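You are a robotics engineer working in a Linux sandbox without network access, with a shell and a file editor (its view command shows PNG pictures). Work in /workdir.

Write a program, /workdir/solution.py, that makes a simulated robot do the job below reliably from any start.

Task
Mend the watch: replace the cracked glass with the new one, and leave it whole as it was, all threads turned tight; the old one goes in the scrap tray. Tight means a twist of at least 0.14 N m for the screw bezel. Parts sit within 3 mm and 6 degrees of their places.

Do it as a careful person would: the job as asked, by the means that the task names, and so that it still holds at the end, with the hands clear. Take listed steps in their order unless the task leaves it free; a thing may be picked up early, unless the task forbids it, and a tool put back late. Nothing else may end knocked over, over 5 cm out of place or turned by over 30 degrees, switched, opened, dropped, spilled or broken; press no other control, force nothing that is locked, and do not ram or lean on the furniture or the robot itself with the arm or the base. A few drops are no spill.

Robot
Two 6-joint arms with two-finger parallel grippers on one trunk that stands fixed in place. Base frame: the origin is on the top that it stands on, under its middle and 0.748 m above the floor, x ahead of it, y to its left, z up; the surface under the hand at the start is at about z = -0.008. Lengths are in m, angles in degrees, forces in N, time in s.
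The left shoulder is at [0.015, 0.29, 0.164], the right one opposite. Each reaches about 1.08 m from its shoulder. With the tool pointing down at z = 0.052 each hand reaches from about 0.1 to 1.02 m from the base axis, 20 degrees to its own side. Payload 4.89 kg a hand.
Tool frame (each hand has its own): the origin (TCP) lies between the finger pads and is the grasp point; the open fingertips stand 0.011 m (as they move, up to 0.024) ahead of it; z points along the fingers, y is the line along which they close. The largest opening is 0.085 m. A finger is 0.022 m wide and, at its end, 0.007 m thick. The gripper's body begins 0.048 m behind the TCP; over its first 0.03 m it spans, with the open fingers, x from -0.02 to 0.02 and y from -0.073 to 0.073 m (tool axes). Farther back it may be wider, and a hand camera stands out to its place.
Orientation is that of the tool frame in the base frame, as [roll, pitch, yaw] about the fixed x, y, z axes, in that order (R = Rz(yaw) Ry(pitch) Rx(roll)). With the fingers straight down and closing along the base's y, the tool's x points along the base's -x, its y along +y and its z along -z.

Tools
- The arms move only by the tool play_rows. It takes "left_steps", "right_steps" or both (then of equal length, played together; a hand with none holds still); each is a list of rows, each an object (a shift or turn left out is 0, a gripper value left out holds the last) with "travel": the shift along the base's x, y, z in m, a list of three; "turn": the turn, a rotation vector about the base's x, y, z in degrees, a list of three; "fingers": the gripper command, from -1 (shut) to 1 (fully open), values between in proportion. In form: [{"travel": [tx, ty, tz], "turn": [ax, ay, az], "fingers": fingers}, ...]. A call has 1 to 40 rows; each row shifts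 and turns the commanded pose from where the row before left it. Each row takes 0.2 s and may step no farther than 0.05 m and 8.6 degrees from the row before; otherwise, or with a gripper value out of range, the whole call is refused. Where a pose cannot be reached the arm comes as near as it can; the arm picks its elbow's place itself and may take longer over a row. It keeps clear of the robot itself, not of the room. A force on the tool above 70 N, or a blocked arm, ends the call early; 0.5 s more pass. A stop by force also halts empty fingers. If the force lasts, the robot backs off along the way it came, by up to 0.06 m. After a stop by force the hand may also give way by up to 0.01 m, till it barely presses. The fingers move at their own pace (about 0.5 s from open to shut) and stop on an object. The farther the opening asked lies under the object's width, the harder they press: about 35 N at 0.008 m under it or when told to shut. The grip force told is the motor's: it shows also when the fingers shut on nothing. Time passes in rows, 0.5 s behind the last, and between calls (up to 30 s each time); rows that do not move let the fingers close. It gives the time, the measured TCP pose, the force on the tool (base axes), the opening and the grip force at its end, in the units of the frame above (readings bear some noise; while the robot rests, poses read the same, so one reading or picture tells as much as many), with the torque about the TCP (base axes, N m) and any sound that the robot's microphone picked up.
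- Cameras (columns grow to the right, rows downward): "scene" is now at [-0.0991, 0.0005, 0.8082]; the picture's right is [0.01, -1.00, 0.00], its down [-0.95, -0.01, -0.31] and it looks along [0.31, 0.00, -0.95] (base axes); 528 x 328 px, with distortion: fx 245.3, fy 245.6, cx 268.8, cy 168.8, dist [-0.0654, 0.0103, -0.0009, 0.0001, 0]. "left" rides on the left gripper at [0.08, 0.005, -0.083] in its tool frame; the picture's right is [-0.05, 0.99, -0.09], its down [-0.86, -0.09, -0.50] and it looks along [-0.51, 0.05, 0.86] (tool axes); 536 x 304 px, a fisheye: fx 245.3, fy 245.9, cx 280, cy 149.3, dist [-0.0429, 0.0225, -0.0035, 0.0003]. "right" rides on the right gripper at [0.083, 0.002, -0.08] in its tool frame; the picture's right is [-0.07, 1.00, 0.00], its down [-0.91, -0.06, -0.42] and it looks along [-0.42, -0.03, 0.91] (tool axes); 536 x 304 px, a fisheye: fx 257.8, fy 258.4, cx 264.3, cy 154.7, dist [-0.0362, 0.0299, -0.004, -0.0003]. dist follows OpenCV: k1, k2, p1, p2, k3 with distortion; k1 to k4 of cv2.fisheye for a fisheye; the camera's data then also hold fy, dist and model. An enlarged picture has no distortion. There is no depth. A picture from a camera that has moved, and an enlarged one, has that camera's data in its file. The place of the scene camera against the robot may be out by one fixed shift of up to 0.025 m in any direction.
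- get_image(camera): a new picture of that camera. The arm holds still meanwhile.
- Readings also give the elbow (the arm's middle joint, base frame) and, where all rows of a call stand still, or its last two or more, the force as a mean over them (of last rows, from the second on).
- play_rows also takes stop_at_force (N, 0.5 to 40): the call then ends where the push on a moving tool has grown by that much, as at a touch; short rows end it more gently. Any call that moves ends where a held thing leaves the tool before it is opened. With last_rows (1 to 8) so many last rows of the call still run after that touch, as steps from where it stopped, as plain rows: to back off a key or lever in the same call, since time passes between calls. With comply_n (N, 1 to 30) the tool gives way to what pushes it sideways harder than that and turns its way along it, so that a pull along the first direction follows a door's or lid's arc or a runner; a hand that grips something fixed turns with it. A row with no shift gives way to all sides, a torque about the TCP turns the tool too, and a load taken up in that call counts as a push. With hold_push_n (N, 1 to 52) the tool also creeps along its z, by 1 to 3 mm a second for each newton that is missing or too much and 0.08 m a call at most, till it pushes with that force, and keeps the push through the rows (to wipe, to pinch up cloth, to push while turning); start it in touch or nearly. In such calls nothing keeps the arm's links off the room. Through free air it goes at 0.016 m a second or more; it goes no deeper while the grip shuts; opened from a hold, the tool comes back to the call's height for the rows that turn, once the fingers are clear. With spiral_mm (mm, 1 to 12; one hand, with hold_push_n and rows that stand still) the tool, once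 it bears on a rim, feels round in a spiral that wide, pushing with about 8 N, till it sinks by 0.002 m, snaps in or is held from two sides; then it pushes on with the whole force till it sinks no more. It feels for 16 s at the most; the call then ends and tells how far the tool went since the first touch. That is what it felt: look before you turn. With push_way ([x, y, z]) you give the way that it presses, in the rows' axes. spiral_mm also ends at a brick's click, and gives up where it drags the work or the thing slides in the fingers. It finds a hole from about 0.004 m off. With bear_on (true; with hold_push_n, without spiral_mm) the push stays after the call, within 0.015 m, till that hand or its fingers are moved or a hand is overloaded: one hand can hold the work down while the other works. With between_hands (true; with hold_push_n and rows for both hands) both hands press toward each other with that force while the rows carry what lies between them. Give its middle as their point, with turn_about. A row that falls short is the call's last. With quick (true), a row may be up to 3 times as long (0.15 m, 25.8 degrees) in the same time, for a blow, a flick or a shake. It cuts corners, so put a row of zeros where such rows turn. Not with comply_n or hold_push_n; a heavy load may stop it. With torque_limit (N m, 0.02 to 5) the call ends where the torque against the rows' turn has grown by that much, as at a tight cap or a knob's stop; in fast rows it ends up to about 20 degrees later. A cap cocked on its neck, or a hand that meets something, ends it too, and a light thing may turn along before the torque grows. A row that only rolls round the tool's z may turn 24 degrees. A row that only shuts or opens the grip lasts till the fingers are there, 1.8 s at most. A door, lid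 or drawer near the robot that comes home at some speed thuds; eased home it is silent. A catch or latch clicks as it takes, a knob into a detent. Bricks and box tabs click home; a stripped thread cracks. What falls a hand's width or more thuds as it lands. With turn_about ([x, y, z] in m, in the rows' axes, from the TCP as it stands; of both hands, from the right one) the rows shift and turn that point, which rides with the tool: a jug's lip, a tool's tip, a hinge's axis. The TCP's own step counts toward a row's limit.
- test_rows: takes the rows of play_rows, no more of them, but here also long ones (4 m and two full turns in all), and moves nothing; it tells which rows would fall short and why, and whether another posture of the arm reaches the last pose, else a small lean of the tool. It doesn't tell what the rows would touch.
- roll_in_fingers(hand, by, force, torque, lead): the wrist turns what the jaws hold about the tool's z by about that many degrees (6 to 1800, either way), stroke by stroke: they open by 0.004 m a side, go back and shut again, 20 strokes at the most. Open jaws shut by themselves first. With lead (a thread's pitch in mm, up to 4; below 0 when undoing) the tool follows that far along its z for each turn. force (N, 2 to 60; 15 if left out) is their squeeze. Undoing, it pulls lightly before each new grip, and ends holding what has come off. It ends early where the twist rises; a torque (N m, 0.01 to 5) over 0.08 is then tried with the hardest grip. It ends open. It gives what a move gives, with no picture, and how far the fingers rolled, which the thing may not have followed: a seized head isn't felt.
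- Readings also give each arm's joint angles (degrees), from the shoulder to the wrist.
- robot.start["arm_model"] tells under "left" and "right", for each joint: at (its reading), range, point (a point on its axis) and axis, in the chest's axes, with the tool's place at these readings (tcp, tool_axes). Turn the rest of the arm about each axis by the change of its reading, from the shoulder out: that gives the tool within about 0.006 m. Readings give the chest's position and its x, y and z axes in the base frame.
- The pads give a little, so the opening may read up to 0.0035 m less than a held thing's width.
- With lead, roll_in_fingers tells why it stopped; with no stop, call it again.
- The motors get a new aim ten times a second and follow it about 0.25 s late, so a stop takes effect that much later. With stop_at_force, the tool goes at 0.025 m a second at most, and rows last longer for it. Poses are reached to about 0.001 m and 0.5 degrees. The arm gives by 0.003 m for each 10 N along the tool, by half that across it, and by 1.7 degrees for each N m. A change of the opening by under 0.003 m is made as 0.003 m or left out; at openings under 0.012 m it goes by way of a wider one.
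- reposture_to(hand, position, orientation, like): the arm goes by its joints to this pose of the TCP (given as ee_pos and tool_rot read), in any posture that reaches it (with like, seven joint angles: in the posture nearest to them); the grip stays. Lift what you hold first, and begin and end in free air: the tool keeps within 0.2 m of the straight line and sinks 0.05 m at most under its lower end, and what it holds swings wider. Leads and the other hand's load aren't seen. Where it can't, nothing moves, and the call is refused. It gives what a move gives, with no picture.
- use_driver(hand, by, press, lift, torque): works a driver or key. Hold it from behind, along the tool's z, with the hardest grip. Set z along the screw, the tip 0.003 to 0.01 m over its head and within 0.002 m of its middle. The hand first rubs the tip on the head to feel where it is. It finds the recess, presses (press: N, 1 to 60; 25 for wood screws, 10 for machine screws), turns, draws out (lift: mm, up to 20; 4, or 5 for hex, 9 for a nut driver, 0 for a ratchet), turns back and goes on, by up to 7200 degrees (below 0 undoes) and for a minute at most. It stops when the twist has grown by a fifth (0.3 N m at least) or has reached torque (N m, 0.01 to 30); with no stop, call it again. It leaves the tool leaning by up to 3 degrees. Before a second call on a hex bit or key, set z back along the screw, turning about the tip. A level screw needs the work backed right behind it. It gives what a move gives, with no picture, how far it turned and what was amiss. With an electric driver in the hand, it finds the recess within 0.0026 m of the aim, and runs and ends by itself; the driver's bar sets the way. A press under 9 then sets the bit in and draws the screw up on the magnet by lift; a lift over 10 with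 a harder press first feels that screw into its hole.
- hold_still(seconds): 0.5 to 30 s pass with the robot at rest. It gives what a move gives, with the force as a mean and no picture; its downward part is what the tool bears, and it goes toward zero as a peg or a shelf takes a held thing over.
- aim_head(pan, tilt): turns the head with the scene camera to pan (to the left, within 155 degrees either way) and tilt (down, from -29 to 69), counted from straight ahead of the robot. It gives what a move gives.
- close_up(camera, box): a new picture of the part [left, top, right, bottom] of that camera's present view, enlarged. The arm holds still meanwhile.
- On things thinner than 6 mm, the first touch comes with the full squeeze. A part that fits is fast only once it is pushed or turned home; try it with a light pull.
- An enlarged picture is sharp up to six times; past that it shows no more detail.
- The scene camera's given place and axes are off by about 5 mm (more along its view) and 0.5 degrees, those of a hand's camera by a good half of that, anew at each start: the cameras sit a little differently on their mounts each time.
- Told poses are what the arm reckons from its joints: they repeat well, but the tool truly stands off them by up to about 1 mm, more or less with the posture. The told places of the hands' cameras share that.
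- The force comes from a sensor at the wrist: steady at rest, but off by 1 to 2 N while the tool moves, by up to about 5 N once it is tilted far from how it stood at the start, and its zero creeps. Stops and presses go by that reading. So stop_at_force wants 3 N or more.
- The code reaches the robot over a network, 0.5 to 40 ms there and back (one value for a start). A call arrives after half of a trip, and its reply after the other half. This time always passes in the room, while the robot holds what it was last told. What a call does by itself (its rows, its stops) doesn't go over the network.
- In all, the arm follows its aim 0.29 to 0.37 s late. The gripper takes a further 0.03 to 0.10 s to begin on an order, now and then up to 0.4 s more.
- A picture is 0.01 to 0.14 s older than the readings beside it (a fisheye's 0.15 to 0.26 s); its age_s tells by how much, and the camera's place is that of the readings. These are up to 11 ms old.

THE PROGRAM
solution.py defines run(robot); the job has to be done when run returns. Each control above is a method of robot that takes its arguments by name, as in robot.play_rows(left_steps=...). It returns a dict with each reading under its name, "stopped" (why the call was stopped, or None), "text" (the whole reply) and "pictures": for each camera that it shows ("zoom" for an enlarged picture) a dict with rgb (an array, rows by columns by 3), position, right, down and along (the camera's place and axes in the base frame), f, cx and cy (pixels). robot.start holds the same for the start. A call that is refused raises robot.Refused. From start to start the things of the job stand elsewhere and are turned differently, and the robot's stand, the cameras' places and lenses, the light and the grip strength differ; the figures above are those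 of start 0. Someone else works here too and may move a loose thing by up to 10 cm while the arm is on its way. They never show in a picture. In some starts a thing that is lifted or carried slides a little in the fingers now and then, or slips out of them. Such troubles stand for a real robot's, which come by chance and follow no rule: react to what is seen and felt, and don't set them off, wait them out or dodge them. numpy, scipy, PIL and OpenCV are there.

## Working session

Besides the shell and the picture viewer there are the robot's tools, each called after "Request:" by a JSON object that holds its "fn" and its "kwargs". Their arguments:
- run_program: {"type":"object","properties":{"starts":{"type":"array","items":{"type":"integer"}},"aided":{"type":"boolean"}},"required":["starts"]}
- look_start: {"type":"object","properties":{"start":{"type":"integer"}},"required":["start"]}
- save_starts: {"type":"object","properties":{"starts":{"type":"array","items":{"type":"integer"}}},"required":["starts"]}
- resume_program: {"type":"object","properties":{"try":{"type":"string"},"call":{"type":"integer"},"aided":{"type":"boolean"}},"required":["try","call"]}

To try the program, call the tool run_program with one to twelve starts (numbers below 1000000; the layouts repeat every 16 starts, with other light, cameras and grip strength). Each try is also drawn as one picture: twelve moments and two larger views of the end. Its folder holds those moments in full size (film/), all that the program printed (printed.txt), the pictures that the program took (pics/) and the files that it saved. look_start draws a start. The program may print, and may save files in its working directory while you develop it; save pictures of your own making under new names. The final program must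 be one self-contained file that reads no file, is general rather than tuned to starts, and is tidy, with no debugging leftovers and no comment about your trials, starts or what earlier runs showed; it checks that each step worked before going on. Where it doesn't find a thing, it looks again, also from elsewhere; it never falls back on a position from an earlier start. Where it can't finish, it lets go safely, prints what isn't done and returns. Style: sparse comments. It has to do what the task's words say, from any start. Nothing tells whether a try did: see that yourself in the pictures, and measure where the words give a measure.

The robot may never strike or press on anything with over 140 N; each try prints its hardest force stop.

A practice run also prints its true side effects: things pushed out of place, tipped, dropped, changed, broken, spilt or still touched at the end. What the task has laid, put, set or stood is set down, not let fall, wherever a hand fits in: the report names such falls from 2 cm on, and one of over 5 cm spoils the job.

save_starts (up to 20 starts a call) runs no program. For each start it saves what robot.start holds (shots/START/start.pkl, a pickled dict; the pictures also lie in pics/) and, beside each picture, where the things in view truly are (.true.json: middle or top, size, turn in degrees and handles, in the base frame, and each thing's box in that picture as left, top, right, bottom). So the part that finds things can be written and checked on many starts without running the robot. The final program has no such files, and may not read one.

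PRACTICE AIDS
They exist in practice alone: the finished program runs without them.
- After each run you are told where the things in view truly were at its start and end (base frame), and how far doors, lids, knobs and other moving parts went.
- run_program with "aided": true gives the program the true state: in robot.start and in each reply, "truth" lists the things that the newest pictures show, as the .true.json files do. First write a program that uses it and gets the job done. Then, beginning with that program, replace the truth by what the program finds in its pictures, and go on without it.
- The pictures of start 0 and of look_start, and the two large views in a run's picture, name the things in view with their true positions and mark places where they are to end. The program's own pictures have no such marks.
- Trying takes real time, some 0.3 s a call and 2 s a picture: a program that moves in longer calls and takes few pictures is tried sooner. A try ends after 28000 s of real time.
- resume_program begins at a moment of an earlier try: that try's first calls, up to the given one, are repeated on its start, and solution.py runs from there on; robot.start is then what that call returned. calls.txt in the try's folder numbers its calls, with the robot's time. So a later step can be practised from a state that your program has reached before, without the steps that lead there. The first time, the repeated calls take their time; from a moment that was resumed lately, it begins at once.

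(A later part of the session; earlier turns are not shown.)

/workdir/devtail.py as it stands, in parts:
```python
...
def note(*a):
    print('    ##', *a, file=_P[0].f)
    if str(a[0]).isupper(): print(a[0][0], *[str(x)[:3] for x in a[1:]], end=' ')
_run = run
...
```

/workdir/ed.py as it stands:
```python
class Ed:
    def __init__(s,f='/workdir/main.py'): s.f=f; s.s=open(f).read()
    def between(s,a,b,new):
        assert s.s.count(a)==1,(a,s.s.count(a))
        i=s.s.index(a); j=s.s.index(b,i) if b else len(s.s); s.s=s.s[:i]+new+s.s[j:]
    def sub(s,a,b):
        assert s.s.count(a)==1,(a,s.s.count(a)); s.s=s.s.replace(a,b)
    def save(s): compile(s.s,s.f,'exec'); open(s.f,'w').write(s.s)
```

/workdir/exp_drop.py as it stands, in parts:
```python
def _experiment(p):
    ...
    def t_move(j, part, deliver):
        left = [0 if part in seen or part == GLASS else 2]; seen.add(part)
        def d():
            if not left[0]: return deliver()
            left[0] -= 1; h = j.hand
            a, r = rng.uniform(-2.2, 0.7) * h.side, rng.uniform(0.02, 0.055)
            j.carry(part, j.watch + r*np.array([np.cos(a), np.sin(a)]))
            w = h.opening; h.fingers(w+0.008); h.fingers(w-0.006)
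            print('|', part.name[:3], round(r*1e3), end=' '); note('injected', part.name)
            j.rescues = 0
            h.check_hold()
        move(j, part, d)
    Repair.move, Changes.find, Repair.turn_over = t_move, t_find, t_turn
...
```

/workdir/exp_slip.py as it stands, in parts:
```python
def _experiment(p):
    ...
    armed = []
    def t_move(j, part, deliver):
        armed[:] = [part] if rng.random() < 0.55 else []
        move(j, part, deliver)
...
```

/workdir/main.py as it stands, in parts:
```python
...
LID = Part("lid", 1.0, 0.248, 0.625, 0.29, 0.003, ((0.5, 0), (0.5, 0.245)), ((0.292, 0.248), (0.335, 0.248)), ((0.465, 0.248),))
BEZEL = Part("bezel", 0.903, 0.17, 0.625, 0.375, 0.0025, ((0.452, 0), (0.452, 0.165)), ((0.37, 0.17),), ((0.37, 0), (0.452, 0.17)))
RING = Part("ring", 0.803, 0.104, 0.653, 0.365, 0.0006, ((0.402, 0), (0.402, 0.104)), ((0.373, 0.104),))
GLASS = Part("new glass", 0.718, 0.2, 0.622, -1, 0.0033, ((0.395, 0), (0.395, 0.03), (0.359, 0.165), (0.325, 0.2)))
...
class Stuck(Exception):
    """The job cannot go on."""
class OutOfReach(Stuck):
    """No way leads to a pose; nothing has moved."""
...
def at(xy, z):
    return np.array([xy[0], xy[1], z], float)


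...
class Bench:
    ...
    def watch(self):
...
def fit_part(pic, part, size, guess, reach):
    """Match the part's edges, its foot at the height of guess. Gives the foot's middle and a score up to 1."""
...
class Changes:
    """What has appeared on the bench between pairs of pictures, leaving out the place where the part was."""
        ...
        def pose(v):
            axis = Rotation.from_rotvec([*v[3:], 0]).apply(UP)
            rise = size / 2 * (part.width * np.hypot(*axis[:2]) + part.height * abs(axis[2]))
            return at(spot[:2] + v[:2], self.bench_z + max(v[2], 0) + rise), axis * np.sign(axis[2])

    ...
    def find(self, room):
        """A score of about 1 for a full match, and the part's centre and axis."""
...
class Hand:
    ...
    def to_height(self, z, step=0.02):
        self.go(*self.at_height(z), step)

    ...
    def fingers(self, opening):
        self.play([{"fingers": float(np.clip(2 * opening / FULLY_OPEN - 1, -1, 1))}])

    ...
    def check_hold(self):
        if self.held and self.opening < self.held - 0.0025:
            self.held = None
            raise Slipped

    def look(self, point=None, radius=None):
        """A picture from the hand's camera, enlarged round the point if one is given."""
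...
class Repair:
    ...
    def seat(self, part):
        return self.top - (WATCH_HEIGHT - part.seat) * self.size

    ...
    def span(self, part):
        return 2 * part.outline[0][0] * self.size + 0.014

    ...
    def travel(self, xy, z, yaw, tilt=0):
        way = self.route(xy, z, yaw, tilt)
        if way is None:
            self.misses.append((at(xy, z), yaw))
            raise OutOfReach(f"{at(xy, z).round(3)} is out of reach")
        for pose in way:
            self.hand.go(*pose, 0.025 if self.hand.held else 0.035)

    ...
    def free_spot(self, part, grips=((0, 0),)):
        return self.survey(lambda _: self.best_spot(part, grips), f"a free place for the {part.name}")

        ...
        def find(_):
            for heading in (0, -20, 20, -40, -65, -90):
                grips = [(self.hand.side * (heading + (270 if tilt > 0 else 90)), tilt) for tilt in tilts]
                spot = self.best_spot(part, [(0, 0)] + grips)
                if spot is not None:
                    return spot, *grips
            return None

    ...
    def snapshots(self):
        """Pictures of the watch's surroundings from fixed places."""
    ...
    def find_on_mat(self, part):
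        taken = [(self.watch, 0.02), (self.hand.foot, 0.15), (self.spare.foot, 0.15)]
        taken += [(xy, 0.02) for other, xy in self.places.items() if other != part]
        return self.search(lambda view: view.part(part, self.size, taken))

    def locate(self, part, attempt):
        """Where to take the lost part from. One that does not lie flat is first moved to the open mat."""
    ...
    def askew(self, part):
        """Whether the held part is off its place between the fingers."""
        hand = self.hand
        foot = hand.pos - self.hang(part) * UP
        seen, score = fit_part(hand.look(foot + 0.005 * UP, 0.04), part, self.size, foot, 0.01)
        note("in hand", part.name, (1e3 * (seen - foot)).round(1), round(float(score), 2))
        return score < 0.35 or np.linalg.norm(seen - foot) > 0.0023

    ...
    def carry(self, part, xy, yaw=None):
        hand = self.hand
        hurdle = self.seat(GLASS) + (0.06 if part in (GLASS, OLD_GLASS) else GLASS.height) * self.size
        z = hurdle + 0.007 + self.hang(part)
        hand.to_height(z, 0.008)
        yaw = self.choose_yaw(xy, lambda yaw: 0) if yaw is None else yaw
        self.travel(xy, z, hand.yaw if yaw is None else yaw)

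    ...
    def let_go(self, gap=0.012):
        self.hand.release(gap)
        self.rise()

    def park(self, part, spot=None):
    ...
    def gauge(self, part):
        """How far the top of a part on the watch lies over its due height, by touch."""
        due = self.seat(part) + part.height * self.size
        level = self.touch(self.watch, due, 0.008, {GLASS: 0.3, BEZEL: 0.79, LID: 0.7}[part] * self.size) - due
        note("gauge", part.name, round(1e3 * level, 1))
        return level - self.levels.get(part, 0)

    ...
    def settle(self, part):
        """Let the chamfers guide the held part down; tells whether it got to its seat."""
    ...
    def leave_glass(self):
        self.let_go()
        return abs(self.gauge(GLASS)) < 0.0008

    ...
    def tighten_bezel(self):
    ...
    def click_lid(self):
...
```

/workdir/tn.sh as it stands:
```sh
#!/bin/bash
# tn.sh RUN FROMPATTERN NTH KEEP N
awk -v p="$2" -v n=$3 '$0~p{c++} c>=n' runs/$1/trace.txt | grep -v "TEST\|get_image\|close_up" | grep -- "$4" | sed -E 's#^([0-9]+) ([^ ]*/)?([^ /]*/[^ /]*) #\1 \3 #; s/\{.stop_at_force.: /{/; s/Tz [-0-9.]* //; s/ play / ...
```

```bash
cd /workdir; ./tn.sh 053_start237 "on bench new glass" 1 "##\|> new\|grasp\|seize" 16 130
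```

```text
    ## on bench new glass [ 0.0472 -0.1656 -0.0043] 0.69 0.43
348 grasp/straddle  t486 l [49.7, -165.0, 83.4] [0.3, -0.1] F [-0.1, 0.4, -0.1] op 58.4 0.1  
350 straddle/travel  t487 l [47.3, -165.6, 83.2] [0.3, 0.0] F [0.4, 0.0, 0.1] op 58.4 0.1  
351 straddle/travel  t488 l [47.5, -165.0, 39.9] [0.3, -0.1] F [0.1, -0.3, 0.5] op 58.4 0.1  
        > new glass [29, -107, 1] 0 -104.0
352 grasp/straddle {4.0} t492 l [47.3, -165.5, 22.3] [0.3, -0.1] F [0.3, -0.4, 0.3] op 58.4 0.1  
        > new glass [27, -99, 1] 0 -104.0
353 pick/grasp  t493 l [47.2, -165.5, 22.3] [0.3, -0.1] F [0.0, -0.6, 0.4] op 33.3 0.1  
354 pick/grasp  t494 l [47.2, -165.5, 22.2] [0.3, -0.1] F [0.2, -0.5, 0.4] op 58.4 0.1  
355 grasp/rise  t495 l [47.1, -165.4, 84.0] [0.3, -0.1] F [0.0, -0.2, -0.5] op 58.4 0.1  
357 grasp/rise  t496 l [47.1, -165.4, 83.7] [0.3, -0.1] F [0.2, -0.1, -0.5] op 58.4 0.0  
    ## R 0
419 rescue/seize  t505 l [219.3, -0.4, 280.1] [0.3, 0.0] F [0.1, -0.3, -0.2] op 60.5 0.1  
421 seize/travel  t508 l [35.8, -106.6, 83.1] [0.2, -30.0] F [0.4, -0.3, 0.2] op 60.5 0.0  
422 seize/travel  t509 l [35.8, -106.7, 83.6] [22.1, -29.6] F [0.4, -0.5, -0.3] op 60.5 0.1  
423 seize/travel  t510 l [36.0, -106.6, 57.1] [22.2, -29.6] F [0.2, -0.7, 0.2] op 60.5 0.1  
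```

```bash
cd /workdir; cp main.py main_v4.py; cat main.py devtail.py exp_slip.py > solution.py; python -c "import solution"
```

```text
(no output)
```

Request:
{"fn": "run_program", "kwargs": {"starts": [256,257,261,262,266,267,269,271], "aided": true}}

```text
start 256: the program ran to its end; ended at 1837 s after 1650 calls; force stops 1, the hardest at 70 N; side effects: none; picture: runs/055_start256/film.png
truly, at the start (base frame, m): new glass middle [0.167, 0.01, -0.003], turned -59.0 degrees; watch lid middle [0.097, 0.059, 0.033], turned -84.0 degrees; cracked glass middle [0.097, 0.059, 0.032], turned -84.0 degrees; scrap tray top [0.119, -0.2, -0.005], turned -163.0 degrees; leaflet middle [0.437, -0.044, 0.126], turned -95.0 degrees
truly, at the end (base frame, m): new glass middle [0.096, 0.059, 0.032], turned -121.0 degrees; sealing ring middle [0.096, 0.059, 0.031], turned -166.0 degrees; screw bezel middle [0.097, 0.059, 0.031], turned -93.0 degrees; watch lid middle [0.097, 0.059, 0.033], turned -78.0 degrees; cracked glass middle [0.119, -0.202, 0.001], turned 2.0 degrees; scrap tray top [0.119, -0.2, -0.005], turned -163.0 degrees; scrap tray middle [0.119, -0.2, 0.0], turned -163.0 degrees; leaflet middle [0.437, -0.044, 0.126], turned -95.0 degrees; white frame middle [0.3, -0.97, 0.012], turned -84.0 degrees; lens rest middle [0.408, -0.959, 0.002], turned -84.0 degrees; frame rest middle [0.298, -0.971, -0.001], turned -84.0 degrees
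| bez 22 S bez F46 2 R 0 S bez F46 1 R 1 S bez F46 5 R -1 S bez F46 1 R 0 S bez F43 2 R 1 S bez F46 1 R -1 | cra 54 S cra F33 1 R 0 S cra F33 1 R 0 | new 21 S new flip F0 2 R 0 | rin 7 S rin F33 3 R 0 S rin F39 4 R 1 S rin F39 3 R -1 S rin F39 3 R 0 S rin F39 4 R 1 S rin F38 5 R -1 S rin F38 4 R 0 S rin F38 5 R 1 The watch is mended.
END [(1, -8), (1, -9), (0, -9), (0, -7)] 2

start 257: the program ran to its end; ended at 617 s after 562 calls; force stops 0; side effects: none; picture: runs/055_start257/film.png
truly, at the start (base frame, m): new glass middle [0.066, 0.176, 0.004], turned -165.0 degrees; watch lid middle [0.106, 0.076, 0.041], turned -89.0 degrees; cracked glass middle [0.106, 0.076, 0.039], turned -89.0 degrees; scrap tray top [0.12, -0.207, 0.002], turned -96.0 degrees; leaflet middle [0.365, -0.05, 0.129], turned -86.0 degrees
truly, at the end (base frame, m): new glass middle [0.032, 0.062, 0.004], turned 155.0 degrees; sealing ring middle [0.248, 0.24, 0.001], turned -57.0 degrees; screw bezel middle [0.181, 0.184, 0.003], turned -34.0 degrees; watch lid middle [0.182, -0.049, 0.005], turned -93.0 degrees; cracked glass middle [0.125, -0.202, 0.008], turned -85.0 degrees; scrap tray top [0.12, -0.207, 0.002], turned -96.0 degrees; scrap tray middle [0.12, -0.207, 0.007], turned -96.0 degrees; leaflet middle [0.365, -0.05, 0.129], turned -86.0 degrees; lens rest middle [0.333, -0.964, 0.007], turned -89.0 degrees; white frame middle [0.225, -0.967, 0.02], turned -89.0 degrees; frame rest middle [0.223, -0.967, 0.006], turned -89.0 degrees
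| lid 9 S lid F0 None | bez 19 S bez F33 2 R 0 R 0 Stopped: the left hand did not get to [ 0.012 -0.175  0.062] (out of reach). Not done: fit the new glass, fit the ring, screw the bezel tight, click the lid on.
END [(75, -43), (217, -46), (131, -44), (147, -42)] 7

start 261: the program ran to its end; ended at 1268 s after 840 calls; force stops 0; side effects: none; picture: runs/055_start261/film.png
truly, at the start (base frame, m): new glass middle [0.267, 0.049, -0.001], turned 111.0 degrees; watch lid middle [0.163, 0.142, 0.034], turned -84.0 degrees; cracked glass middle [0.163, 0.142, 0.033], turned -84.0 degrees; scrap tray top [0.216, -0.125, -0.002], turned -84.0 degrees; leaflet middle [0.437, 0.209, 0.135], turned -80.0 degrees; scrap tray middle [0.216, -0.125, 0.002], turned -84.0 degrees
truly, at the end (base frame, m): new glass middle [0.164, 0.143, 0.033], turned 124.0 degrees; sealing ring middle [0.163, 0.142, 0.032], turned -80.0 degrees; screw bezel middle [0.163, 0.142, 0.032], turned -109.0 degrees; watch lid middle [0.163, 0.142, 0.034], turned -82.0 degrees; cracked glass middle [0.217, -0.123, 0.003], turned -84.0 degrees; scrap tray top [0.216, -0.125, -0.002], turned -84.0 degrees; leaflet middle [0.437, 0.209, 0.135], turned -80.0 degrees; scrap tray middle [0.216, -0.125, 0.002], turned -84.0 degrees; white frame middle [0.363, -0.887, 0.015], turned -84.0 degrees; frame rest middle [0.361, -0.887, 0.002], turned -84.0 degrees; lens rest middle [0.471, -0.877, 0.004], turned -84.0 degrees
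| bez 8 S bez F0 None | new 11 S new flip F0 None | bez 12 S bez flip S bez F180 2 R 0 flip The watch is mended.
END [(1, -8), (1, -9), (1, -9), (1, -7)] 2

start 262: the program ran to its end; ended at 1715 s after 1339 calls; force stops 0; side effects: none; picture: runs/055_start262/film.png
truly, at the start (base frame, m): new glass middle [0.165, 0.071, 0.006], turned -9.0 degrees; watch lid middle [0.094, 0.115, 0.042], turned -97.0 degrees; cracked glass middle [0.094, 0.115, 0.041], turned -97.0 degrees; scrap tray top [0.115, -0.11, 0.004], turned 30.0 degrees; leaflet middle [0.38, 0.096, 0.136], turned -108.0 degrees
truly, at the end (base frame, m): new glass middle [0.094, 0.115, 0.041], turned -27.0 degrees; sealing ring middle [0.094, 0.115, 0.04], turned -91.0 degrees; screw bezel middle [0.094, 0.115, 0.04], turned 169.0 degrees; watch lid middle [0.094, 0.115, 0.042], turned 154.0 degrees; cracked glass middle [0.115, -0.111, 0.01], turned 45.0 degrees; scrap tray top [0.114, -0.111, 0.004], turned 29.0 degrees; leaflet middle [0.38, 0.096, 0.136], turned -108.0 degrees; scrap tray middle [0.114, -0.111, 0.009], turned 29.0 degrees; lens rest middle [0.179, -0.946, 0.009], turned -97.0 degrees
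| lid 49 S lid | bez 14 S bez F21 None F22 None F22 None R 0 S bez F25 None F23 None F22 None R 1 S bez F22 None F22 None F22 None R -1 | cra 68 S cra F180 6 R 0 | rin 44 S rin S bez | bez 24 S bez F45 1 R 0 | lid 52 S lid flip F0 4 R 0 S lid The watch is mended.
END [(0, -8), (0, -9), (0, -9), (0, -7)] 1

start 266: the program ran to its end; ended at 1494 s after 1306 calls; force stops 0; side effects: none; picture: runs/055_start266/film.png
truly, at the start (base frame, m): new glass middle [0.194, 0.026, 0.0], turned 10.0 degrees; sealing ring middle [0.154, 0.125, 0.035], turned -92.0 degrees; watch lid middle [0.154, 0.125, 0.037], turned -92.0 degrees; cracked glass middle [0.154, 0.125, 0.036], turned -92.0 degrees; scrap tray top [0.12, -0.18, -0.001], turned -109.0 degrees; leaflet middle [0.481, 0.082, 0.135], turned -88.0 degrees; scrap tray middle [0.12, -0.18, 0.004], turned -109.0 degrees
truly, at the end (base frame, m): new glass middle [-0.05, 0.388, 0.0], turned 46.0 degrees; sealing ring middle [0.154, 0.125, 0.033], turned 112.0 degrees; screw bezel middle [0.154, 0.125, 0.035], turned -11.0 degrees; watch lid middle [0.154, 0.125, 0.037], turned -131.0 degrees; cracked glass middle [0.119, -0.183, 0.004], turned -147.0 degrees; scrap tray top [0.121, -0.182, -0.001], turned -109.0 degrees; leaflet middle [0.481, 0.082, 0.135], turned -88.0 degrees; scrap tray middle [0.121, -0.182, 0.004], turned -109.0 degrees; lens rest middle [0.324, -0.926, 0.004], turned -92.0 degrees; white frame middle [0.216, -0.922, 0.015], turned -92.0 degrees; frame rest middle [0.214, -0.922, 0.002], turned -92.0 degrees
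| lid 74 S lid F20 2 R 0 S bez F8 None | cra 239 S cra F34 3 R 0 S cra F0 2 R 0 S rin | rin 22 S rin F40 1 R 0 S rin F40 1 R 1 F0 90 R -1 S rin R 0 S rin F0 90 R 1 S rin R -1 | bez 29 S bez F42 4 R 0 S bez F43 3 R 1 The watch is mended.
END [(333, -44), (1, -11), (1, -9), (1, -7)] 2

start 267: the program ran to its end; ended at 1503 s after 1194 calls; force stops 0; side effects: none; picture: runs/055_start267/film.png
truly, at the start (base frame, m): new glass middle [0.257, 0.044, 0.004], turned 126.0 degrees; watch lid middle [0.204, -0.07, 0.038], turned 97.0 degrees; cracked glass middle [0.204, -0.07, 0.037], turned 97.0 degrees; scrap tray top [0.163, 0.232, 0.002], turned 91.0 degrees
truly, at the end (base frame, m): new glass middle [0.204, -0.071, 0.037], turned 85.0 degrees; sealing ring middle [0.204, -0.07, 0.036], turned 123.0 degrees; screw bezel middle [0.204, -0.07, 0.036], turned -160.0 degrees; watch lid middle [0.204, -0.07, 0.038], turned 33.0 degrees; cracked glass middle [0.167, 0.228, 0.008], turned 177.0 degrees; scrap tray top [0.163, 0.232, 0.002], turned 91.0 degrees; scrap tray middle [0.163, 0.232, 0.008], turned 91.0 degrees; leaflet middle [-0.171, -0.037, 0.129], turned 95.0 degrees
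| lid 55 S lid flip F0 4 R 0 | bez 19 S bez flip F0 2 R 0 S bez | rin 8 S rin F0 None | cra 33 S cra F26 6 R 0 S cra F26 6 R 0 S cra F32 2 R 0 S cra F32 4 R 0 | new 34 S new F35 3 R 0 | bez 62 S bez The watch is mended.
END [(1, -8), (1, -9), (1, -9), (1, -7)] 6

start 269: the program ran to its end; ended at 2024 s after 1565 calls; force stops 0; side effects: none; picture: runs/055_start269/film.png
truly, at the start (base frame, m): new glass middle [0.048, -0.165, 0.001], turned -107.0 degrees; watch lid middle [0.159, 0.021, 0.036], turned -95.0 degrees; cracked glass middle [0.159, 0.021, 0.035], turned -95.0 degrees; scrap tray top [0.213, -0.192, -0.001], turned -17.0 degrees; leaflet middle [0.469, -0.042, 0.125], turned -102.0 degrees
truly, at the end (base frame, m): new glass middle [0.159, 0.021, 0.035], turned -104.0 degrees; sealing ring middle [0.159, 0.021, 0.034], turned -138.0 degrees; screw bezel middle [0.159, 0.021, 0.034], turned -46.0 degrees; watch lid middle [0.159, 0.021, 0.036], turned 117.0 degrees; cracked glass middle [0.214, -0.187, 0.005], turned -29.0 degrees; scrap tray top [0.213, -0.191, -0.001], turned -17.0 degrees; scrap tray middle [0.213, -0.191, 0.004], turned -17.0 degrees; leaflet middle [0.469, -0.042, 0.125], turned -102.0 degrees; lens rest middle [0.274, -1.037, 0.005], turned -95.0 degrees
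| lid 51 S lid flip S lid F180 4 R 0 flip S lid flip S lid F180 4 R 1 S lid flip S lid F180 2 R -1 S lid flip S lid F180 5 R 0 flip | cra 200 S cra F0 5 R 0 | rin 57 S rin F16 3 R 0 | bez 26 S bez F46 2 R 0 S bez F46 2 R 1 S bez F46 2 R -1 | lid 47 S lid flip F0 6 R 0 The watch is mended.
END [(0, -8), (0, -9), (0, -9), (0, -7)] 4

start 271: the program ran to its end; ended at 970 s after 708 calls; force stops 0; side effects: none; picture: runs/055_start271/film.png
truly, at the start (base frame, m): new glass middle [0.203, 0.007, -0.003], turned -141.0 degrees; sealing ring middle [0.164, 0.117, 0.03], turned -95.0 degrees; watch lid middle [0.164, 0.117, 0.032], turned -95.0 degrees; cracked glass middle [0.164, 0.117, 0.031], turned -95.0 degrees; scrap tray top [0.118, -0.126, -0.005], turned -104.0 degrees; leaflet middle [0.458, 0.074, 0.118], turned -85.0 degrees
truly, at the end (base frame, m): new glass middle [0.164, 0.117, 0.031], turned -134.0 degrees; sealing ring middle [0.164, 0.117, 0.03], turned -80.0 degrees; screw bezel middle [0.164, 0.117, 0.03], turned -14.0 degrees; watch lid middle [0.164, 0.117, 0.032], turned 146.0 degrees; cracked glass middle [0.122, -0.124, 0.001], turned -94.0 degrees; scrap tray top [0.118, -0.126, -0.005], turned -104.0 degrees; leaflet middle [0.458, 0.074, 0.118], turned -85.0 degrees; scrap tray middle [0.118, -0.126, 0.0], turned -104.0 degrees; lens rest middle [0.278, -0.941, 0.001], turned -95.0 degrees; white frame middle [0.171, -0.932, 0.012], turned -95.0 degrees; frame rest middle [0.169, -0.932, -0.001], turned -95.0 degrees
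| lid 21 S lid F46 6 R 0 | bez 17 S bez F10 None | lid 7 S lid F0 2 The watch is mended.
END [(1, -8), (1, -9), (1, -9), (1, -7)] 4
```

```bash
cd /workdir; ./tn.sh 055_start266 "injected ring" 1 "##\|> new\|> seal\|rescue/seize.*{\|rescue/seize.*op [0-5]" 52 135; echo; tail -32 runs/055_start257/trace.txt | grep -v "TEST" | sed -E 's#^([0-9]+) ([^ ]*/)?([^ /]*/[^ /]*) #\1 \3 #' | cut -c1-260 | tail -16
```

```text
    ## injected ring
    ## SLIPPED ring
    ## fallen ring 1.11 [177.  92.  22.] [ 0.36 -0.64  0.68]
    ## R 0
709 rescue/seize {4.0} t860 l [175.5, 94.7, 43.3] [-0.2, 119.7] F [0.4, 1.0, 2.0] op 66.7 0.1 STOP 
    ## seize stopped 4.2
711 rescue/seize  t862 l [175.4, 94.7, 52.9] [0.1, 119.7] F [-0.2, 0.4, 4.6] op 37.2 0.9  
        > sealing ring [178, 92, 21] 40 -109.0
    ## SLIPPED ring
    ## fallen ring 1.12 [178.  92.  21.] [ 0.3  -0.67  0.68]
    ## R 1
774 rescue/seize  t911 l [220.2, 0.1, 280.1] [0.2, 0.4] F [1.2, 0.9, 0.4] op 24.8 0.1  
776 seize/travel  t914 l [156.2, 86.0, 84.3] [0.0, 105.3] F [1.6, -0.2, 1.8] op 24.8 0.2  
777 seize/travel  t915 l [156.0, 86.4, 75.9] [0.0, 105.2] F [0.8, 0.6, 1.8] op 24.8 0.2  
778 rescue/seize {4.0} t919 l [156.1, 86.3, 54.0] [-0.1, 105.2] F [1.0, 0.2, 2.5] op 24.8 0.1 STOP 
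    ## seize stopped 13.1
779 rescue/seize  t920 l [156.2, 86.5, 55.9] [0.0, 105.2] F [0.9, 0.2, 1.3] op 24.8 0.0  
780 rescue/seize  t921 l [157.0, 85.0, 58.5] [0.2, 105.2] F [2.3, -2.9, 6.8] op 1.5 19.8  
        > sealing ring [175, 103, 37] 42 -56.0
        > new glass [-52, 304, 18] 66 -94.0
781 rescue/seize {6} t925 l [155.2, 86.7, 104.3] [0.0, 105.2] F [2.0, 1.3, 0.1] op 1.5 20.0  
        > sealing ring [173, 105, 83] 42 -56.0
        > new glass [-35, 371, 17] 96 49.0
        > sealing ring [45, 161, 78] 26 -165.0
        > sealing ring [89, 194, 4] 18 -126.0
        > new glass [-35, 371, 17] 97 49.0
        > sealing ring [94, 195, -3] 0 -102.0
    ## on bench ring [ 0.0262  0.1647 -0.0062] 0.05 0.05
    ## fallen ring 1.16 [151. 134.  30.] [-0.39  0.84  0.37]
    ## R -1
824 rescue/seize  t976 l [219.7, 0.0, 280.0] [-0.2, 0.1] F [0.7, 0.9, 0.8] op 25.7 0.1  
826 seize/travel  t980 l [133.1, 121.1, 84.8] [-0.2, 119.9] F [0.7, 0.6, 1.3] op 25.1 0.1  
827 rescue/seize {4.0} t985 l [133.6, 120.6, 58.4] [-0.2, 119.9] F [1.3, 0.7, 1.8] op 25.1 0.0 STOP 
    ## seize stopped 8.8
828 rescue/seize  t986 l [133.3, 120.7, 60.3] [0.0, 119.9] F [0.9, 0.3, 1.0] op 25.7 0.0  
829 rescue/seize  t987 l [132.4, 120.3, 60.5] [0.0, 119.9] F [0.9, 0.9, 0.9] op 0.0 20.0  
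    ## SLIPPED ring
    ## R 0
        > new glass [-36, 371, 16] 98 48.0
        > new glass [-50, 388, 1] 177 46.0
901 rescue/seize {4.0} t1009 l [97.1, 193.7, 18.8] [11.9, -29.6] F [1.1, 0.4, 1.6] op 66.7 0.1  
        > new glass [-50, 388, 0] 180 46.0
902 rescue/seize  t1010 l [97.8, 193.2, 21.8] [11.9, -30.1] F [-1.9, 0.8, 10.6] op 45.0 23.3  
        > sealing ring [94, 195, -1] 3 -104.0
903 rescue/seize {6} t1011 l [98.5, 192.9, 24.0] [11.7, -29.8] F [1.5, 0.4, 1.1] op 36.9 0.0 STOP [' 3 (left hand): the held thing left
        > sealing ring [90, 190, -3] 0 -100.0
    ## SLIPPED ring
    ## fallen ring 1.21 [144. 126.  30.] [-0.98  0.11  0.18]
    ## R 1
935 rescue/seize  t1042 l [219.3, 0.1, 280.4] [0.1, -0.1] F [1.0, 0.5, 0.6] op 24.8 0.0  
937 seize/travel  t1044 l [151.4, 147.4, 84.8] [0.1, -0.1] F [1.4, -0.1, 1.3] op 24.8 0.1  
938 rescue/seize {4.0} t1049 l [151.3, 147.4, 58.6] [0.1, -0.1] F [1.6, 0.6, 1.5] op 24.8 0.0 STOP 

552 seize/travel play  t590 l [67.5, 176.2, 57.9] [-179.9, 12.1, -30.0] F [-0.7, -0.2, -0.4] Tz -0.01 op 61.2 0.2  
553 rescue/seize play {'stop_at_force': 4.0} t595 l [67.8, 176.0, 23.1] [180.0, 12.0, -30.0] F [0.0, -0.7, -0.3] Tz 0.0 op 61.2 0.0  
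554 rescue/seize play  t596 l [67.8, 176.0, 23.1] [180.0, 12.0, -30.0] F [-0.2, -0.7, 0.1] Tz -0.03 op 41.5 28.4  
        > new glass [66, 177, 4] 0 -166.0
555 rescue/seize play {'stop_at_force': 6} t602 l [67.7, 176.0, 107.0] [180.0, 12.0, -30.0] F [-0.4, 0.0, -0.6] Tz -0.03 op 41.5 28.2  
        > new glass [66, 177, 88] 0 -166.0
556 rescue/touch_down play  t604 l [47.7, 49.8, 90.8] [179.8, 7.8, -30.1] F [0.2, -0.5, -0.4] Tz -0.01 op 41.5 27.7  ["left hand out of reach, approached as far as the arm can: row 3 (row 3: the arm would meet the robot's body; short by 0.006 m and 0.0 degrees
        > new glass [47, 50, 72] 4 -166.0
557 rescue/touch_down play  t604 l [47.9, 49.7, 90.9] [179.8, 7.8, -30.1] F [0.2, -0.4, -0.6] Tz 0.0 op 41.5 28.3  ["left hand out of reach, approached as far as the arm can: row 1 (row 1: the arm would meet the robot's body; short by 0.046 m and 2.0 degrees)"
558 rescue/touch_down play  t605 l [47.9, 49.7, 90.9] [179.8, 7.8, -30.1] F [-0.2, -0.4, -0.7] Tz -0.02 op 41.5 28.5  ["left hand out of reach, approached as far as the arm can: row 1 (row 1: the arm would meet the robot's body; short by 0.046 m and 2.0 degree
559 retire play {'stop_at_force': 4.0} t614 l [47.9, 49.8, 84.5] [179.8, 7.1, -30.1] F [0.1, -1.4, -0.1] Tz 0.0 op 41.5 27.7  
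        > new glass [48, 49, 65] 5 -166.0
560 retire play  t615 l [48.1, 50.2, 84.4] [179.8, 7.1, -30.1] F [1.9, 1.2, 0.0] Tz -0.01 op 53.3 0.0  
        > new glass [32, 62, 4] 0 155.0
561 retire play  t617 l [47.6, 49.8, 207.1] [-179.7, 0.0, -30.0] F [0.1, -0.7, -1.2] Tz -0.01 op 53.5 0.0  
watch [0.10544465 0.07648432] top 0.047085403403837774 bench -0.002614596596162231 size 0.05745278362187721
```

```bash
cd /workdir; ./tn.sh 055_start269 "injected lid" 1 "##\|> watch lid\|turn_over/seize\|turn_over/touch\|pick/turn" 26 135
```

```text
    ## injected lid
    ## SLIPPED lid
    ## on bench lid [ 0.2576 -0.0211 -0.0052] 0.43 0.67
121 search/travel  t120 l [219.7, 0.1, 279.8] [0.0, 0.2] F [0.3, -0.6, -0.3] op 85.3 0.1  
122 survey/search  t121 l [219.5, -0.4, 279.8] [0.0, 0.2] F [0.3, -0.5, -0.2] op 19.7 0.0  
130 turn_over/seize  t124 l [219.5, -0.4, 279.8] [0.0, 0.2] F [0.4, -0.5, -0.3] op 75.1 0.1  
132 seize/travel  t126 l [257.2, -21.5, 82.3] [0.0, 0.2] F [-0.1, -0.1, 0.8] op 75.1 0.1  
133 seize/travel  t126 l [258.0, -21.6, 50.5] [0.0, 0.2] F [0.0, -0.4, 0.6] op 75.1 0.0  
134 turn_over/seize {4.0} t132 l [258.0, -21.4, 15.9] [0.0, 0.2] F [0.0, 0.0, 0.3] op 75.1 0.0  
135 turn_over/seize  t133 l [257.9, -21.4, 16.2] [0.0, 0.2] F [-0.3, 0.0, 0.7] op 54.8 31.0  
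136 turn_over/seize {6} t139 l [257.6, -21.3, 102.6] [0.0, 0.2] F [-0.1, -0.3, -0.7] op 54.8 31.3  
        > watch lid [257, -21, 89] 180 -117.0
138 touch_down/travel  t141 l [286.0, 79.8, 102.3] [0.0, 0.2] F [0.1, -0.6, -0.7] op 54.8 30.9  
        > watch lid [285, 80, 88] 180 -117.0
139 touch_down/travel  t142 l [286.2, 79.7, 59.7] [0.0, 0.2] F [0.0, -0.4, 0.1] op 54.8 30.8  
        > watch lid [285, 80, 46] 180 -117.0
140 turn_over/touch_down {3.5} t151 l [285.9, 79.1, 20.1] [0.0, 0.2] F [0.0, 0.0, -0.2] op 54.8 31.3  
        > watch lid [285, 80, 6] 180 -117.0
141 turn_over/touch_down {3.5} t153 l [285.8, 79.4, 15.9] [0.0, 0.2] F [0.4, -0.2, 0.6] op 54.8 30.8 STOP 
        > watch lid [285, 80, 2] 180 -117.0
142 turn_over/let_go  t154 l [285.8, 79.4, 15.8] [0.0, 0.2] F [0.1, -0.4, 0.3] op 66.7 0.1  
143 let_go/rise  t155 l [285.5, 79.7, 82.7] [0.0, 0.2] F [0.0, -0.6, -0.3] op 66.7 0.0  
145 let_go/rise  t156 l [285.6, 79.7, 82.5] [0.0, 0.2] F [-0.2, -0.4, -0.2] op 66.7 0.0  
146 turn_over/seize  t157 l [285.5, 79.4, 83.6] [0.0, 0.2] F [-0.2, -0.5, -0.1] op 75.7 0.0  
148 seize/travel  t165 l [285.7, 75.5, 82.8] [0.2, -90.0] F [0.1, -0.2, -0.1] op 75.7 0.0  
149 seize/travel  t166 l [286.1, 74.7, 83.5] [35.0, -89.9] F [-0.7, 0.5, -0.3] op 75.7 0.0  
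```

```bash
cd /workdir; ./tn.sh 055_start269 "injected lid" 1 "##\|> watch lid\|turn_over/seize\|turn_over/touch\|pick/turn" 44 165 | tail -18; echo; for r in runs/04[89]_* runs/05[035]_*; do awk '/pick\/turn_over play/{ok++} /turn_over/{l=$2} /## SLIPPED/{ if (last ~ /turn_over/) print FILENAME, $3, last} /^[0-9]/{last=$2}' $r/trace.txt | sed 's#runs/##; s#/trace.txt##; s# [^ ]*turn_over# #'; done | sort | uniq -c; cat runs/04[89]_*/trace.txt runs/05[035]_*/trace.txt | grep -c "pick/turn_over play"
```

```text
150 seize/travel  t167 l [286.4, 74.9, 53.9] [35.1, -89.9] F [-1.1, 0.5, -0.2] op 75.7 0.0  
151 turn_over/seize {4.0} t173 l [286.3, 74.6, 19.0] [35.0, -89.9] F [-1.3, 0.3, 0.0] op 75.7 0.1  
152 turn_over/seize  t174 l [286.3, 74.6, 19.0] [35.0, -89.9] F [-1.5, 0.1, 0.2] op 54.8 28.6  
        > watch lid [286, 80, 2] 180 -117.0
153 turn_over/seize {6} t176 l [286.2, 74.6, 38.0] [34.9, -89.9] F [-0.8, 0.3, -0.9] op 45.5 0.0 STOP [' 7 (left hand): the held thing left the tool
        > watch lid [285, 80, 2] 180 -118.0
    ## SLIPPED lid
    ## fallen lid 0.97 [284.  80.   6.] [-0.14 -0.07  0.99]
    ## R 0
        > watch lid [285, 81, 2] 180 -117.0
        > watch lid [284, 81, 83] 180 -117.0
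        > watch lid [242, -72, 83] 171 -147.0
        > watch lid [243, -72, 41] 171 -147.0
        > watch lid [242, -72, 6] 171 -147.0
        > watch lid [242, -72, 2] 180 -147.0
    ## on bench lid [ 0.2424 -0.072  -0.0052] 0.42 0.68
208 search/travel  t241 l [219.8, 0.9, 279.6] [0.0, 0.0] F [0.1, -0.4, -0.4] op 85.3 0.0  
209 survey/search  t243 l [219.8, 1.0, 279.9] [0.0, 0.0] F [0.4, -0.3, -0.2] op 20.0 0.1  

      1 048_start2 lid /seize
      1 049_start6 lid /seize
      1 055_start261 bezel /touch_down
      4 055_start269 lid /seize
      1 055_start269 lid /touch_down/travel
25
```

```bash
cd /workdir; for r in runs/04[6-9]_* runs/05[035]_*; do grep -h "turn_over/seize\(/rise\)\? play" $r/trace.txt | grep ", 3[45]\.[0-9], " | grep -v "4.0}" | awk -v r=${r#runs/} '{print r, $0}' | sed -E 's# [0-9]+ [^ ]* play##; s/\{[^}]*\}//; s/\[-?1[78][0-9]\.[0-9], (-?[0-9.]+, -?[0-9.]+)\] F/F/; s/Tz [-0-9.]* //; s/ t[0-9]+ . \[[-0-9.]+, [-0-9.]+, / z/; s/STOP.*/STOP/' | paste - - | sed -E 's/\t[^ ]* / ->/' ; done | cut -c1-150 | awk '/STOP/ || NR%3==0'
```

```text
047_start1  z108.1] F [-0.7, -0.2, -1.6] op 56.3 30.0   -> z107.9] F [-0.8, -0.5, -1.7] op 56.3 29.8  
047_start1  z107.7] F [-0.7, -0.2, -1.0] op 56.3 24.8   -> z107.6] F [-0.9, -0.1, -1.2] op 56.3 25.4  
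047_start13  z18.7] F [0.2, -0.6, 0.6] op 54.0 30.0   -> z102.8] F [-0.2, -0.6, 0.2] op 54.0 30.3  
047_start8  z105.1] F [0.9, -0.3, 1.9] op 46.4 41.9  ['stops so far: 1, the hardest at 70 N'] -> z18.8] F [-0.4, 1.3, 3.0] op 47.3 41.5  ['stops so fa
048_start11  z104.6] F [-0.2, 0.9, -1.0] op 53.6 29.0   -> z21.6] F [-0.5, 0.9, -0.3] op 52.7 26.0  
048_start11  z104.4] F [0.3, 1.5, -1.5] op 48.7 28.1   -> z22.9] F [0.5, 1.4, 0.9] op 48.4 27.6  
048_start2  z106.8] F [0.1, 0.0, -0.9] op 54.0 30.2   -> z23.3] F [0.1, -0.4, 0.8] op 54.4 24.8  
048_start2  z106.6] F [-0.5, -0.3, -1.0] op 48.2 30.4  	
048_start6  z23.6] F [0.4, 1.1, 1.3] op 56.4 25.7   -> z109.2] F [-0.1, 0.8, -0.4] op 56.4 25.7  
048_start6  z24.5] F [0.6, 1.4, -0.6] op 50.4 24.5   -> z108.7] F [0.6, 1.4, -1.2] op 50.4 24.9  
049_start4  z16.0] F [0.2, 0.0, 0.6] op 60.3 35.8   -> z105.9] F [0.0, 0.6, -1.2] op 60.3 35.6  
050_start216  z16.3] F [-0.7, 0.7, 1.3] op 58.7 38.1   -> z105.4] F [-0.5, 1.5, 0.1] op 58.7 38.5  
055_start261  z20.2] F [-0.6, 0.2, 0.5] op 42.4 41.9   -> z100.5] F [-0.2, 0.0, -0.7] op 42.4 41.7  
055_start267  z21.1] F [0.6, 2.1, 1.0] op 52.8 28.5   -> z104.1] F [0.8, 1.7, -1.3] op 52.8 28.1  
055_start269  z19.0] F [-1.5, 0.1, 0.2] op 54.8 28.6   -> z38.0] F [-0.8, 0.3, -0.9] op 45.5 0.0 STOP
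055_start269  z19.1] F [-0.9, 0.2, 0.4] op 53.9 28.7   -> z46.8] F [-1.2, 0.8, -0.6] op 45.2 0.2 STOP
055_start269  z18.9] F [-2.1, 0.3, 0.5] op 54.8 28.3   -> z60.0] F [-1.3, 0.5, -1.0] op 46.1 0.1 STOP
055_start269  z18.9] F [-1.2, 0.5, 0.1] op 53.9 28.6   -> z103.3] F [-1.1, 0.8, -1.2] op 53.9 28.5  
```

```bash
cd /workdir; cat > e1.py <<'E'
from ed import Ed
e=Ed()
e.sub('''"""No way leads to a pose; nothing has moved."""''','''"""The arm cannot get to a pose."""''')
e.sub('''            raise Stuck(f"the {self.name} hand did not get to {position.round(3)} ({stopped or 'out of reach'})")''',
'''            raise Stuck(stopped) if stopped else OutOfReach(f"{position.round(3)} is out of reach")''')
e.sub('''        self.watch = self.size = self.room = self.tray = None
        self.origin = self.vacated = self.pics_before = self.room_before = None
''','''        self.watch = self.size = self.room = self.tray = self.vacated = None
''')
e.between('    def locate(self','        note("fallen"','''    def locate(self, part, attempt, origin, pics, room):
        """Where to take the lost part from, given the earlier scene. One that does not lie flat is moved to the open mat."""
        place = None if attempt % 2 else self.find_on_mat(part)
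        if place is not None:
            return place
        was = at(origin, (self.seat(part) if origin is self.watch else self.bench_z) + part.height * self.size / 2)
        score, centre, axis = Changes(zip(pics, self.snapshots()), part, self.size, self.bench_z, was).find(room)
''')
e.between('    def move(self','                place = self.places.pop(part)','''    def move(self, part, deliver, beneath=()):
        """Take the part from wherever it is and deliver it, starting over after a slip or a miss."""
        loosen = {LID: self.pull_lid, BEZEL: self.unscrew_bezel, RING: self.lift_ring}.get(part, self.lift_glass)
        scene = self.places[part], self.snapshots(), self.room
        searches = self.rescues = 0
        for _ in range(20):
            try:
                if part not in self.places:
                    searches += 1
                    self.places[part] = self.locate(part, searches - 1, *scene)
                    if self.places[part] is not self.watch:
                        self.restore(beneath)
''')
e.between('    def put_on(self','    def settle(self','''    def sits(self, part):
        """Whether the part is in its place on the watch."""
        if part != RING:
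            return abs(self.gauge(part)) < 0.0008
        foot = at(self.watch, self.seat(RING))
        self.hand.fingers(self.span(RING))
        self.travel(self.watch, self.hover, 0)
        seen, score = fit_part(self.hand.look(foot, 0.04), RING, self.size, foot, 0.008)
        note("ring", (1e3 * (seen - foot)).round(1), round(float(score), 2))
        return score > 0.5 and np.linalg.norm(seen - foot) < 0.0018

    def restore(self, parts):
        """Put back those of the parts that have been knocked out of the watch."""
        for part in parts:
            if not self.sits(part):
                note("KNOCKED", part.name)
                place = self.find_on_mat(part)
                self.places[part] = self.watch if place is None else place
                self.put_on(part)

    def put_on(self, part):
        def deliver():
            self.carry(part, self.watch)
            if self.askew(part) or not self.settle(part):
                self.park(part, self.vacated)
                return False
            if part == BEZEL:
                return self.tighten_bezel()
            self.let_go()
            return self.click_lid() if part == LID else self.sits(part)

        self.move(part, deliver, {RING: [GLASS], BEZEL: [GLASS, RING]}.get(part, []))
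        if part in (RING, BEZEL) and abs(self.gauge(GLASS)) > 0.0015:
            raise Stuck("the new glass has left its seat")

''')
e.between('    def leave_glass(self','    def tighten_bezel','')
e.sub('return abs(self.gauge(BEZEL)) < 0.0008','return self.sits(BEZEL)')
e.sub('''        hand = self.hand
        self.let_go()
        for force in''','''        hand = self.hand
        for force in''')
e.sub('self.put_on(GLASS, self.leave_glass)','self.put_on(GLASS)')
e.sub('self.put_on(LID, self.click_lid)','self.put_on(LID)')
e.sub('job.put_on(RING, job.leave_ring)','job.put_on(RING)')
e.sub('job.put_on(BEZEL, job.tighten_bezel)','job.put_on(BEZEL)')
e.save()
E
python e1.py
cat > exp_knock.py <<'E'
def _experiment(p):
    # when the ring or bezel is lost in assembly, the part beneath is secretly taken out as well
    move = Repair.move; locate = Repair.locate; todo = {RING: GLASS, BEZEL: RING}; steal = []
    def t_move(j, part, deliver, beneath=()):
        def d():
            if beneath and part in todo:
                steal.append(todo.pop(part)); h = j.hand
                h.to_height(h.aim[2] + 0.01); w = h.opening; h.fingers(w+0.008); h.to_height(h.aim[2] + 0.01); h.fingers(w-0.006); h.check_hold()
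            return deliver()
        move(j, part, d, beneath)
    def t_locate(j, *a):
        r = locate(j, *a)
        if steal:
            q = steal.pop(); spot = j.free_spot(q)
            (j.lift_glass if q == GLASS else j.lift_ring)(); j.park(q, spot); del j.places[q]; print('| stole', q.name, end=' ')
        return r
    Repair.move, Repair.locate = t_move, t_locate
    _run(p)
E
sed -i 's/def t_move(j, part, deliver):/def t_move(j, part, deliver, *b):/; s/move(j, part, deliver)$/move(j, part, deliver, *b)/; s/move(j, part, d)$/move(j, part, d, *b)/' exp_slip.py exp_drop.py
cat main.py devtail.py exp_knock.py > solution.py; python -c "import solution"
```

```text
(no output)
```

Request:
{"fn": "run_program", "kwargs": {"starts": [266,259,260], "aided": true}}

```text
start 266: the program ran to its end; ended at 1296 s after 974 calls; force stops 0; side effects: none; picture: runs/056_start266/film.png
truly, at the start (base frame, m): new glass middle [0.194, 0.026, 0.0], turned 10.0 degrees; sealing ring middle [0.154, 0.125, 0.035], turned -92.0 degrees; watch lid middle [0.154, 0.125, 0.037], turned -92.0 degrees; cracked glass middle [0.154, 0.125, 0.036], turned -92.0 degrees; scrap tray top [0.12, -0.18, -0.001], turned -109.0 degrees; leaflet middle [0.481, 0.082, 0.135], turned -88.0 degrees; scrap tray middle [0.12, -0.18, 0.004], turned -109.0 degrees
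truly, at the end (base frame, m): new glass middle [0.154, 0.125, 0.036], turned 28.0 degrees; sealing ring middle [-0.014, 0.215, -0.003], turned 147.0 degrees; screw bezel middle [0.154, 0.125, 0.035], turned 73.0 degrees; watch lid middle [0.154, 0.125, 0.037], turned -92.0 degrees; cracked glass middle [0.125, -0.179, 0.004], turned -72.0 degrees; scrap tray top [0.12, -0.18, -0.001], turned -109.0 degrees; leaflet middle [0.481, 0.082, 0.135], turned -88.0 degrees; scrap tray middle [0.12, -0.18, 0.004], turned -109.0 degrees; lens rest middle [0.324, -0.926, 0.004], turned -92.0 degrees; white frame middle [0.216, -0.922, 0.015], turned -92.0 degrees; frame rest middle [0.214, -0.922, 0.002], turned -92.0 degrees
S rin | stole new glass K new S bez | stole ring K new R 0 S new R 0 The watch is mended.
END [(1, -8), (191, -47), (1, -9), (1, -7)] 5

start 259: the program ran to its end; ended at 1186 s after 871 calls; force stops 0; side effects: none; picture: runs/056_start259/film.png
truly, at the start (base frame, m): new glass middle [0.274, -0.037, -0.004], turned 148.0 degrees; watch lid middle [0.165, 0.156, 0.031], turned -88.0 degrees; scrap tray top [0.191, -0.131, -0.006], turned -82.0 degrees; leaflet middle [0.524, 0.114, 0.133], turned -73.0 degrees
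truly, at the end (base frame, m): new glass middle [0.165, 0.155, 0.03], turned 147.0 degrees; sealing ring middle [0.126, 0.024, -0.007], turned 77.0 degrees; screw bezel middle [0.165, 0.156, 0.029], turned -37.0 degrees; watch lid middle [0.165, 0.156, 0.031], turned -89.0 degrees; cracked glass middle [0.193, -0.129, -0.001], turned 46.0 degrees; scrap tray top [0.191, -0.131, -0.006], turned -82.0 degrees; scrap tray middle [0.191, -0.131, -0.001], turned -82.0 degrees; leaflet middle [0.524, 0.114, 0.133], turned -73.0 degrees; white frame middle [0.3, -0.885, 0.011], turned -88.0 degrees; lens rest middle [0.408, -0.881, 0.0], turned -88.0 degrees; frame rest middle [0.298, -0.885, -0.002], turned -88.0 degrees
S rin | stole new glass K new S bez | stole ring The watch is mended.
END [(0, -8), (137, -45), (1, -9), (1, -7)] 3

start 260: the simulator could not run this start; take another
```

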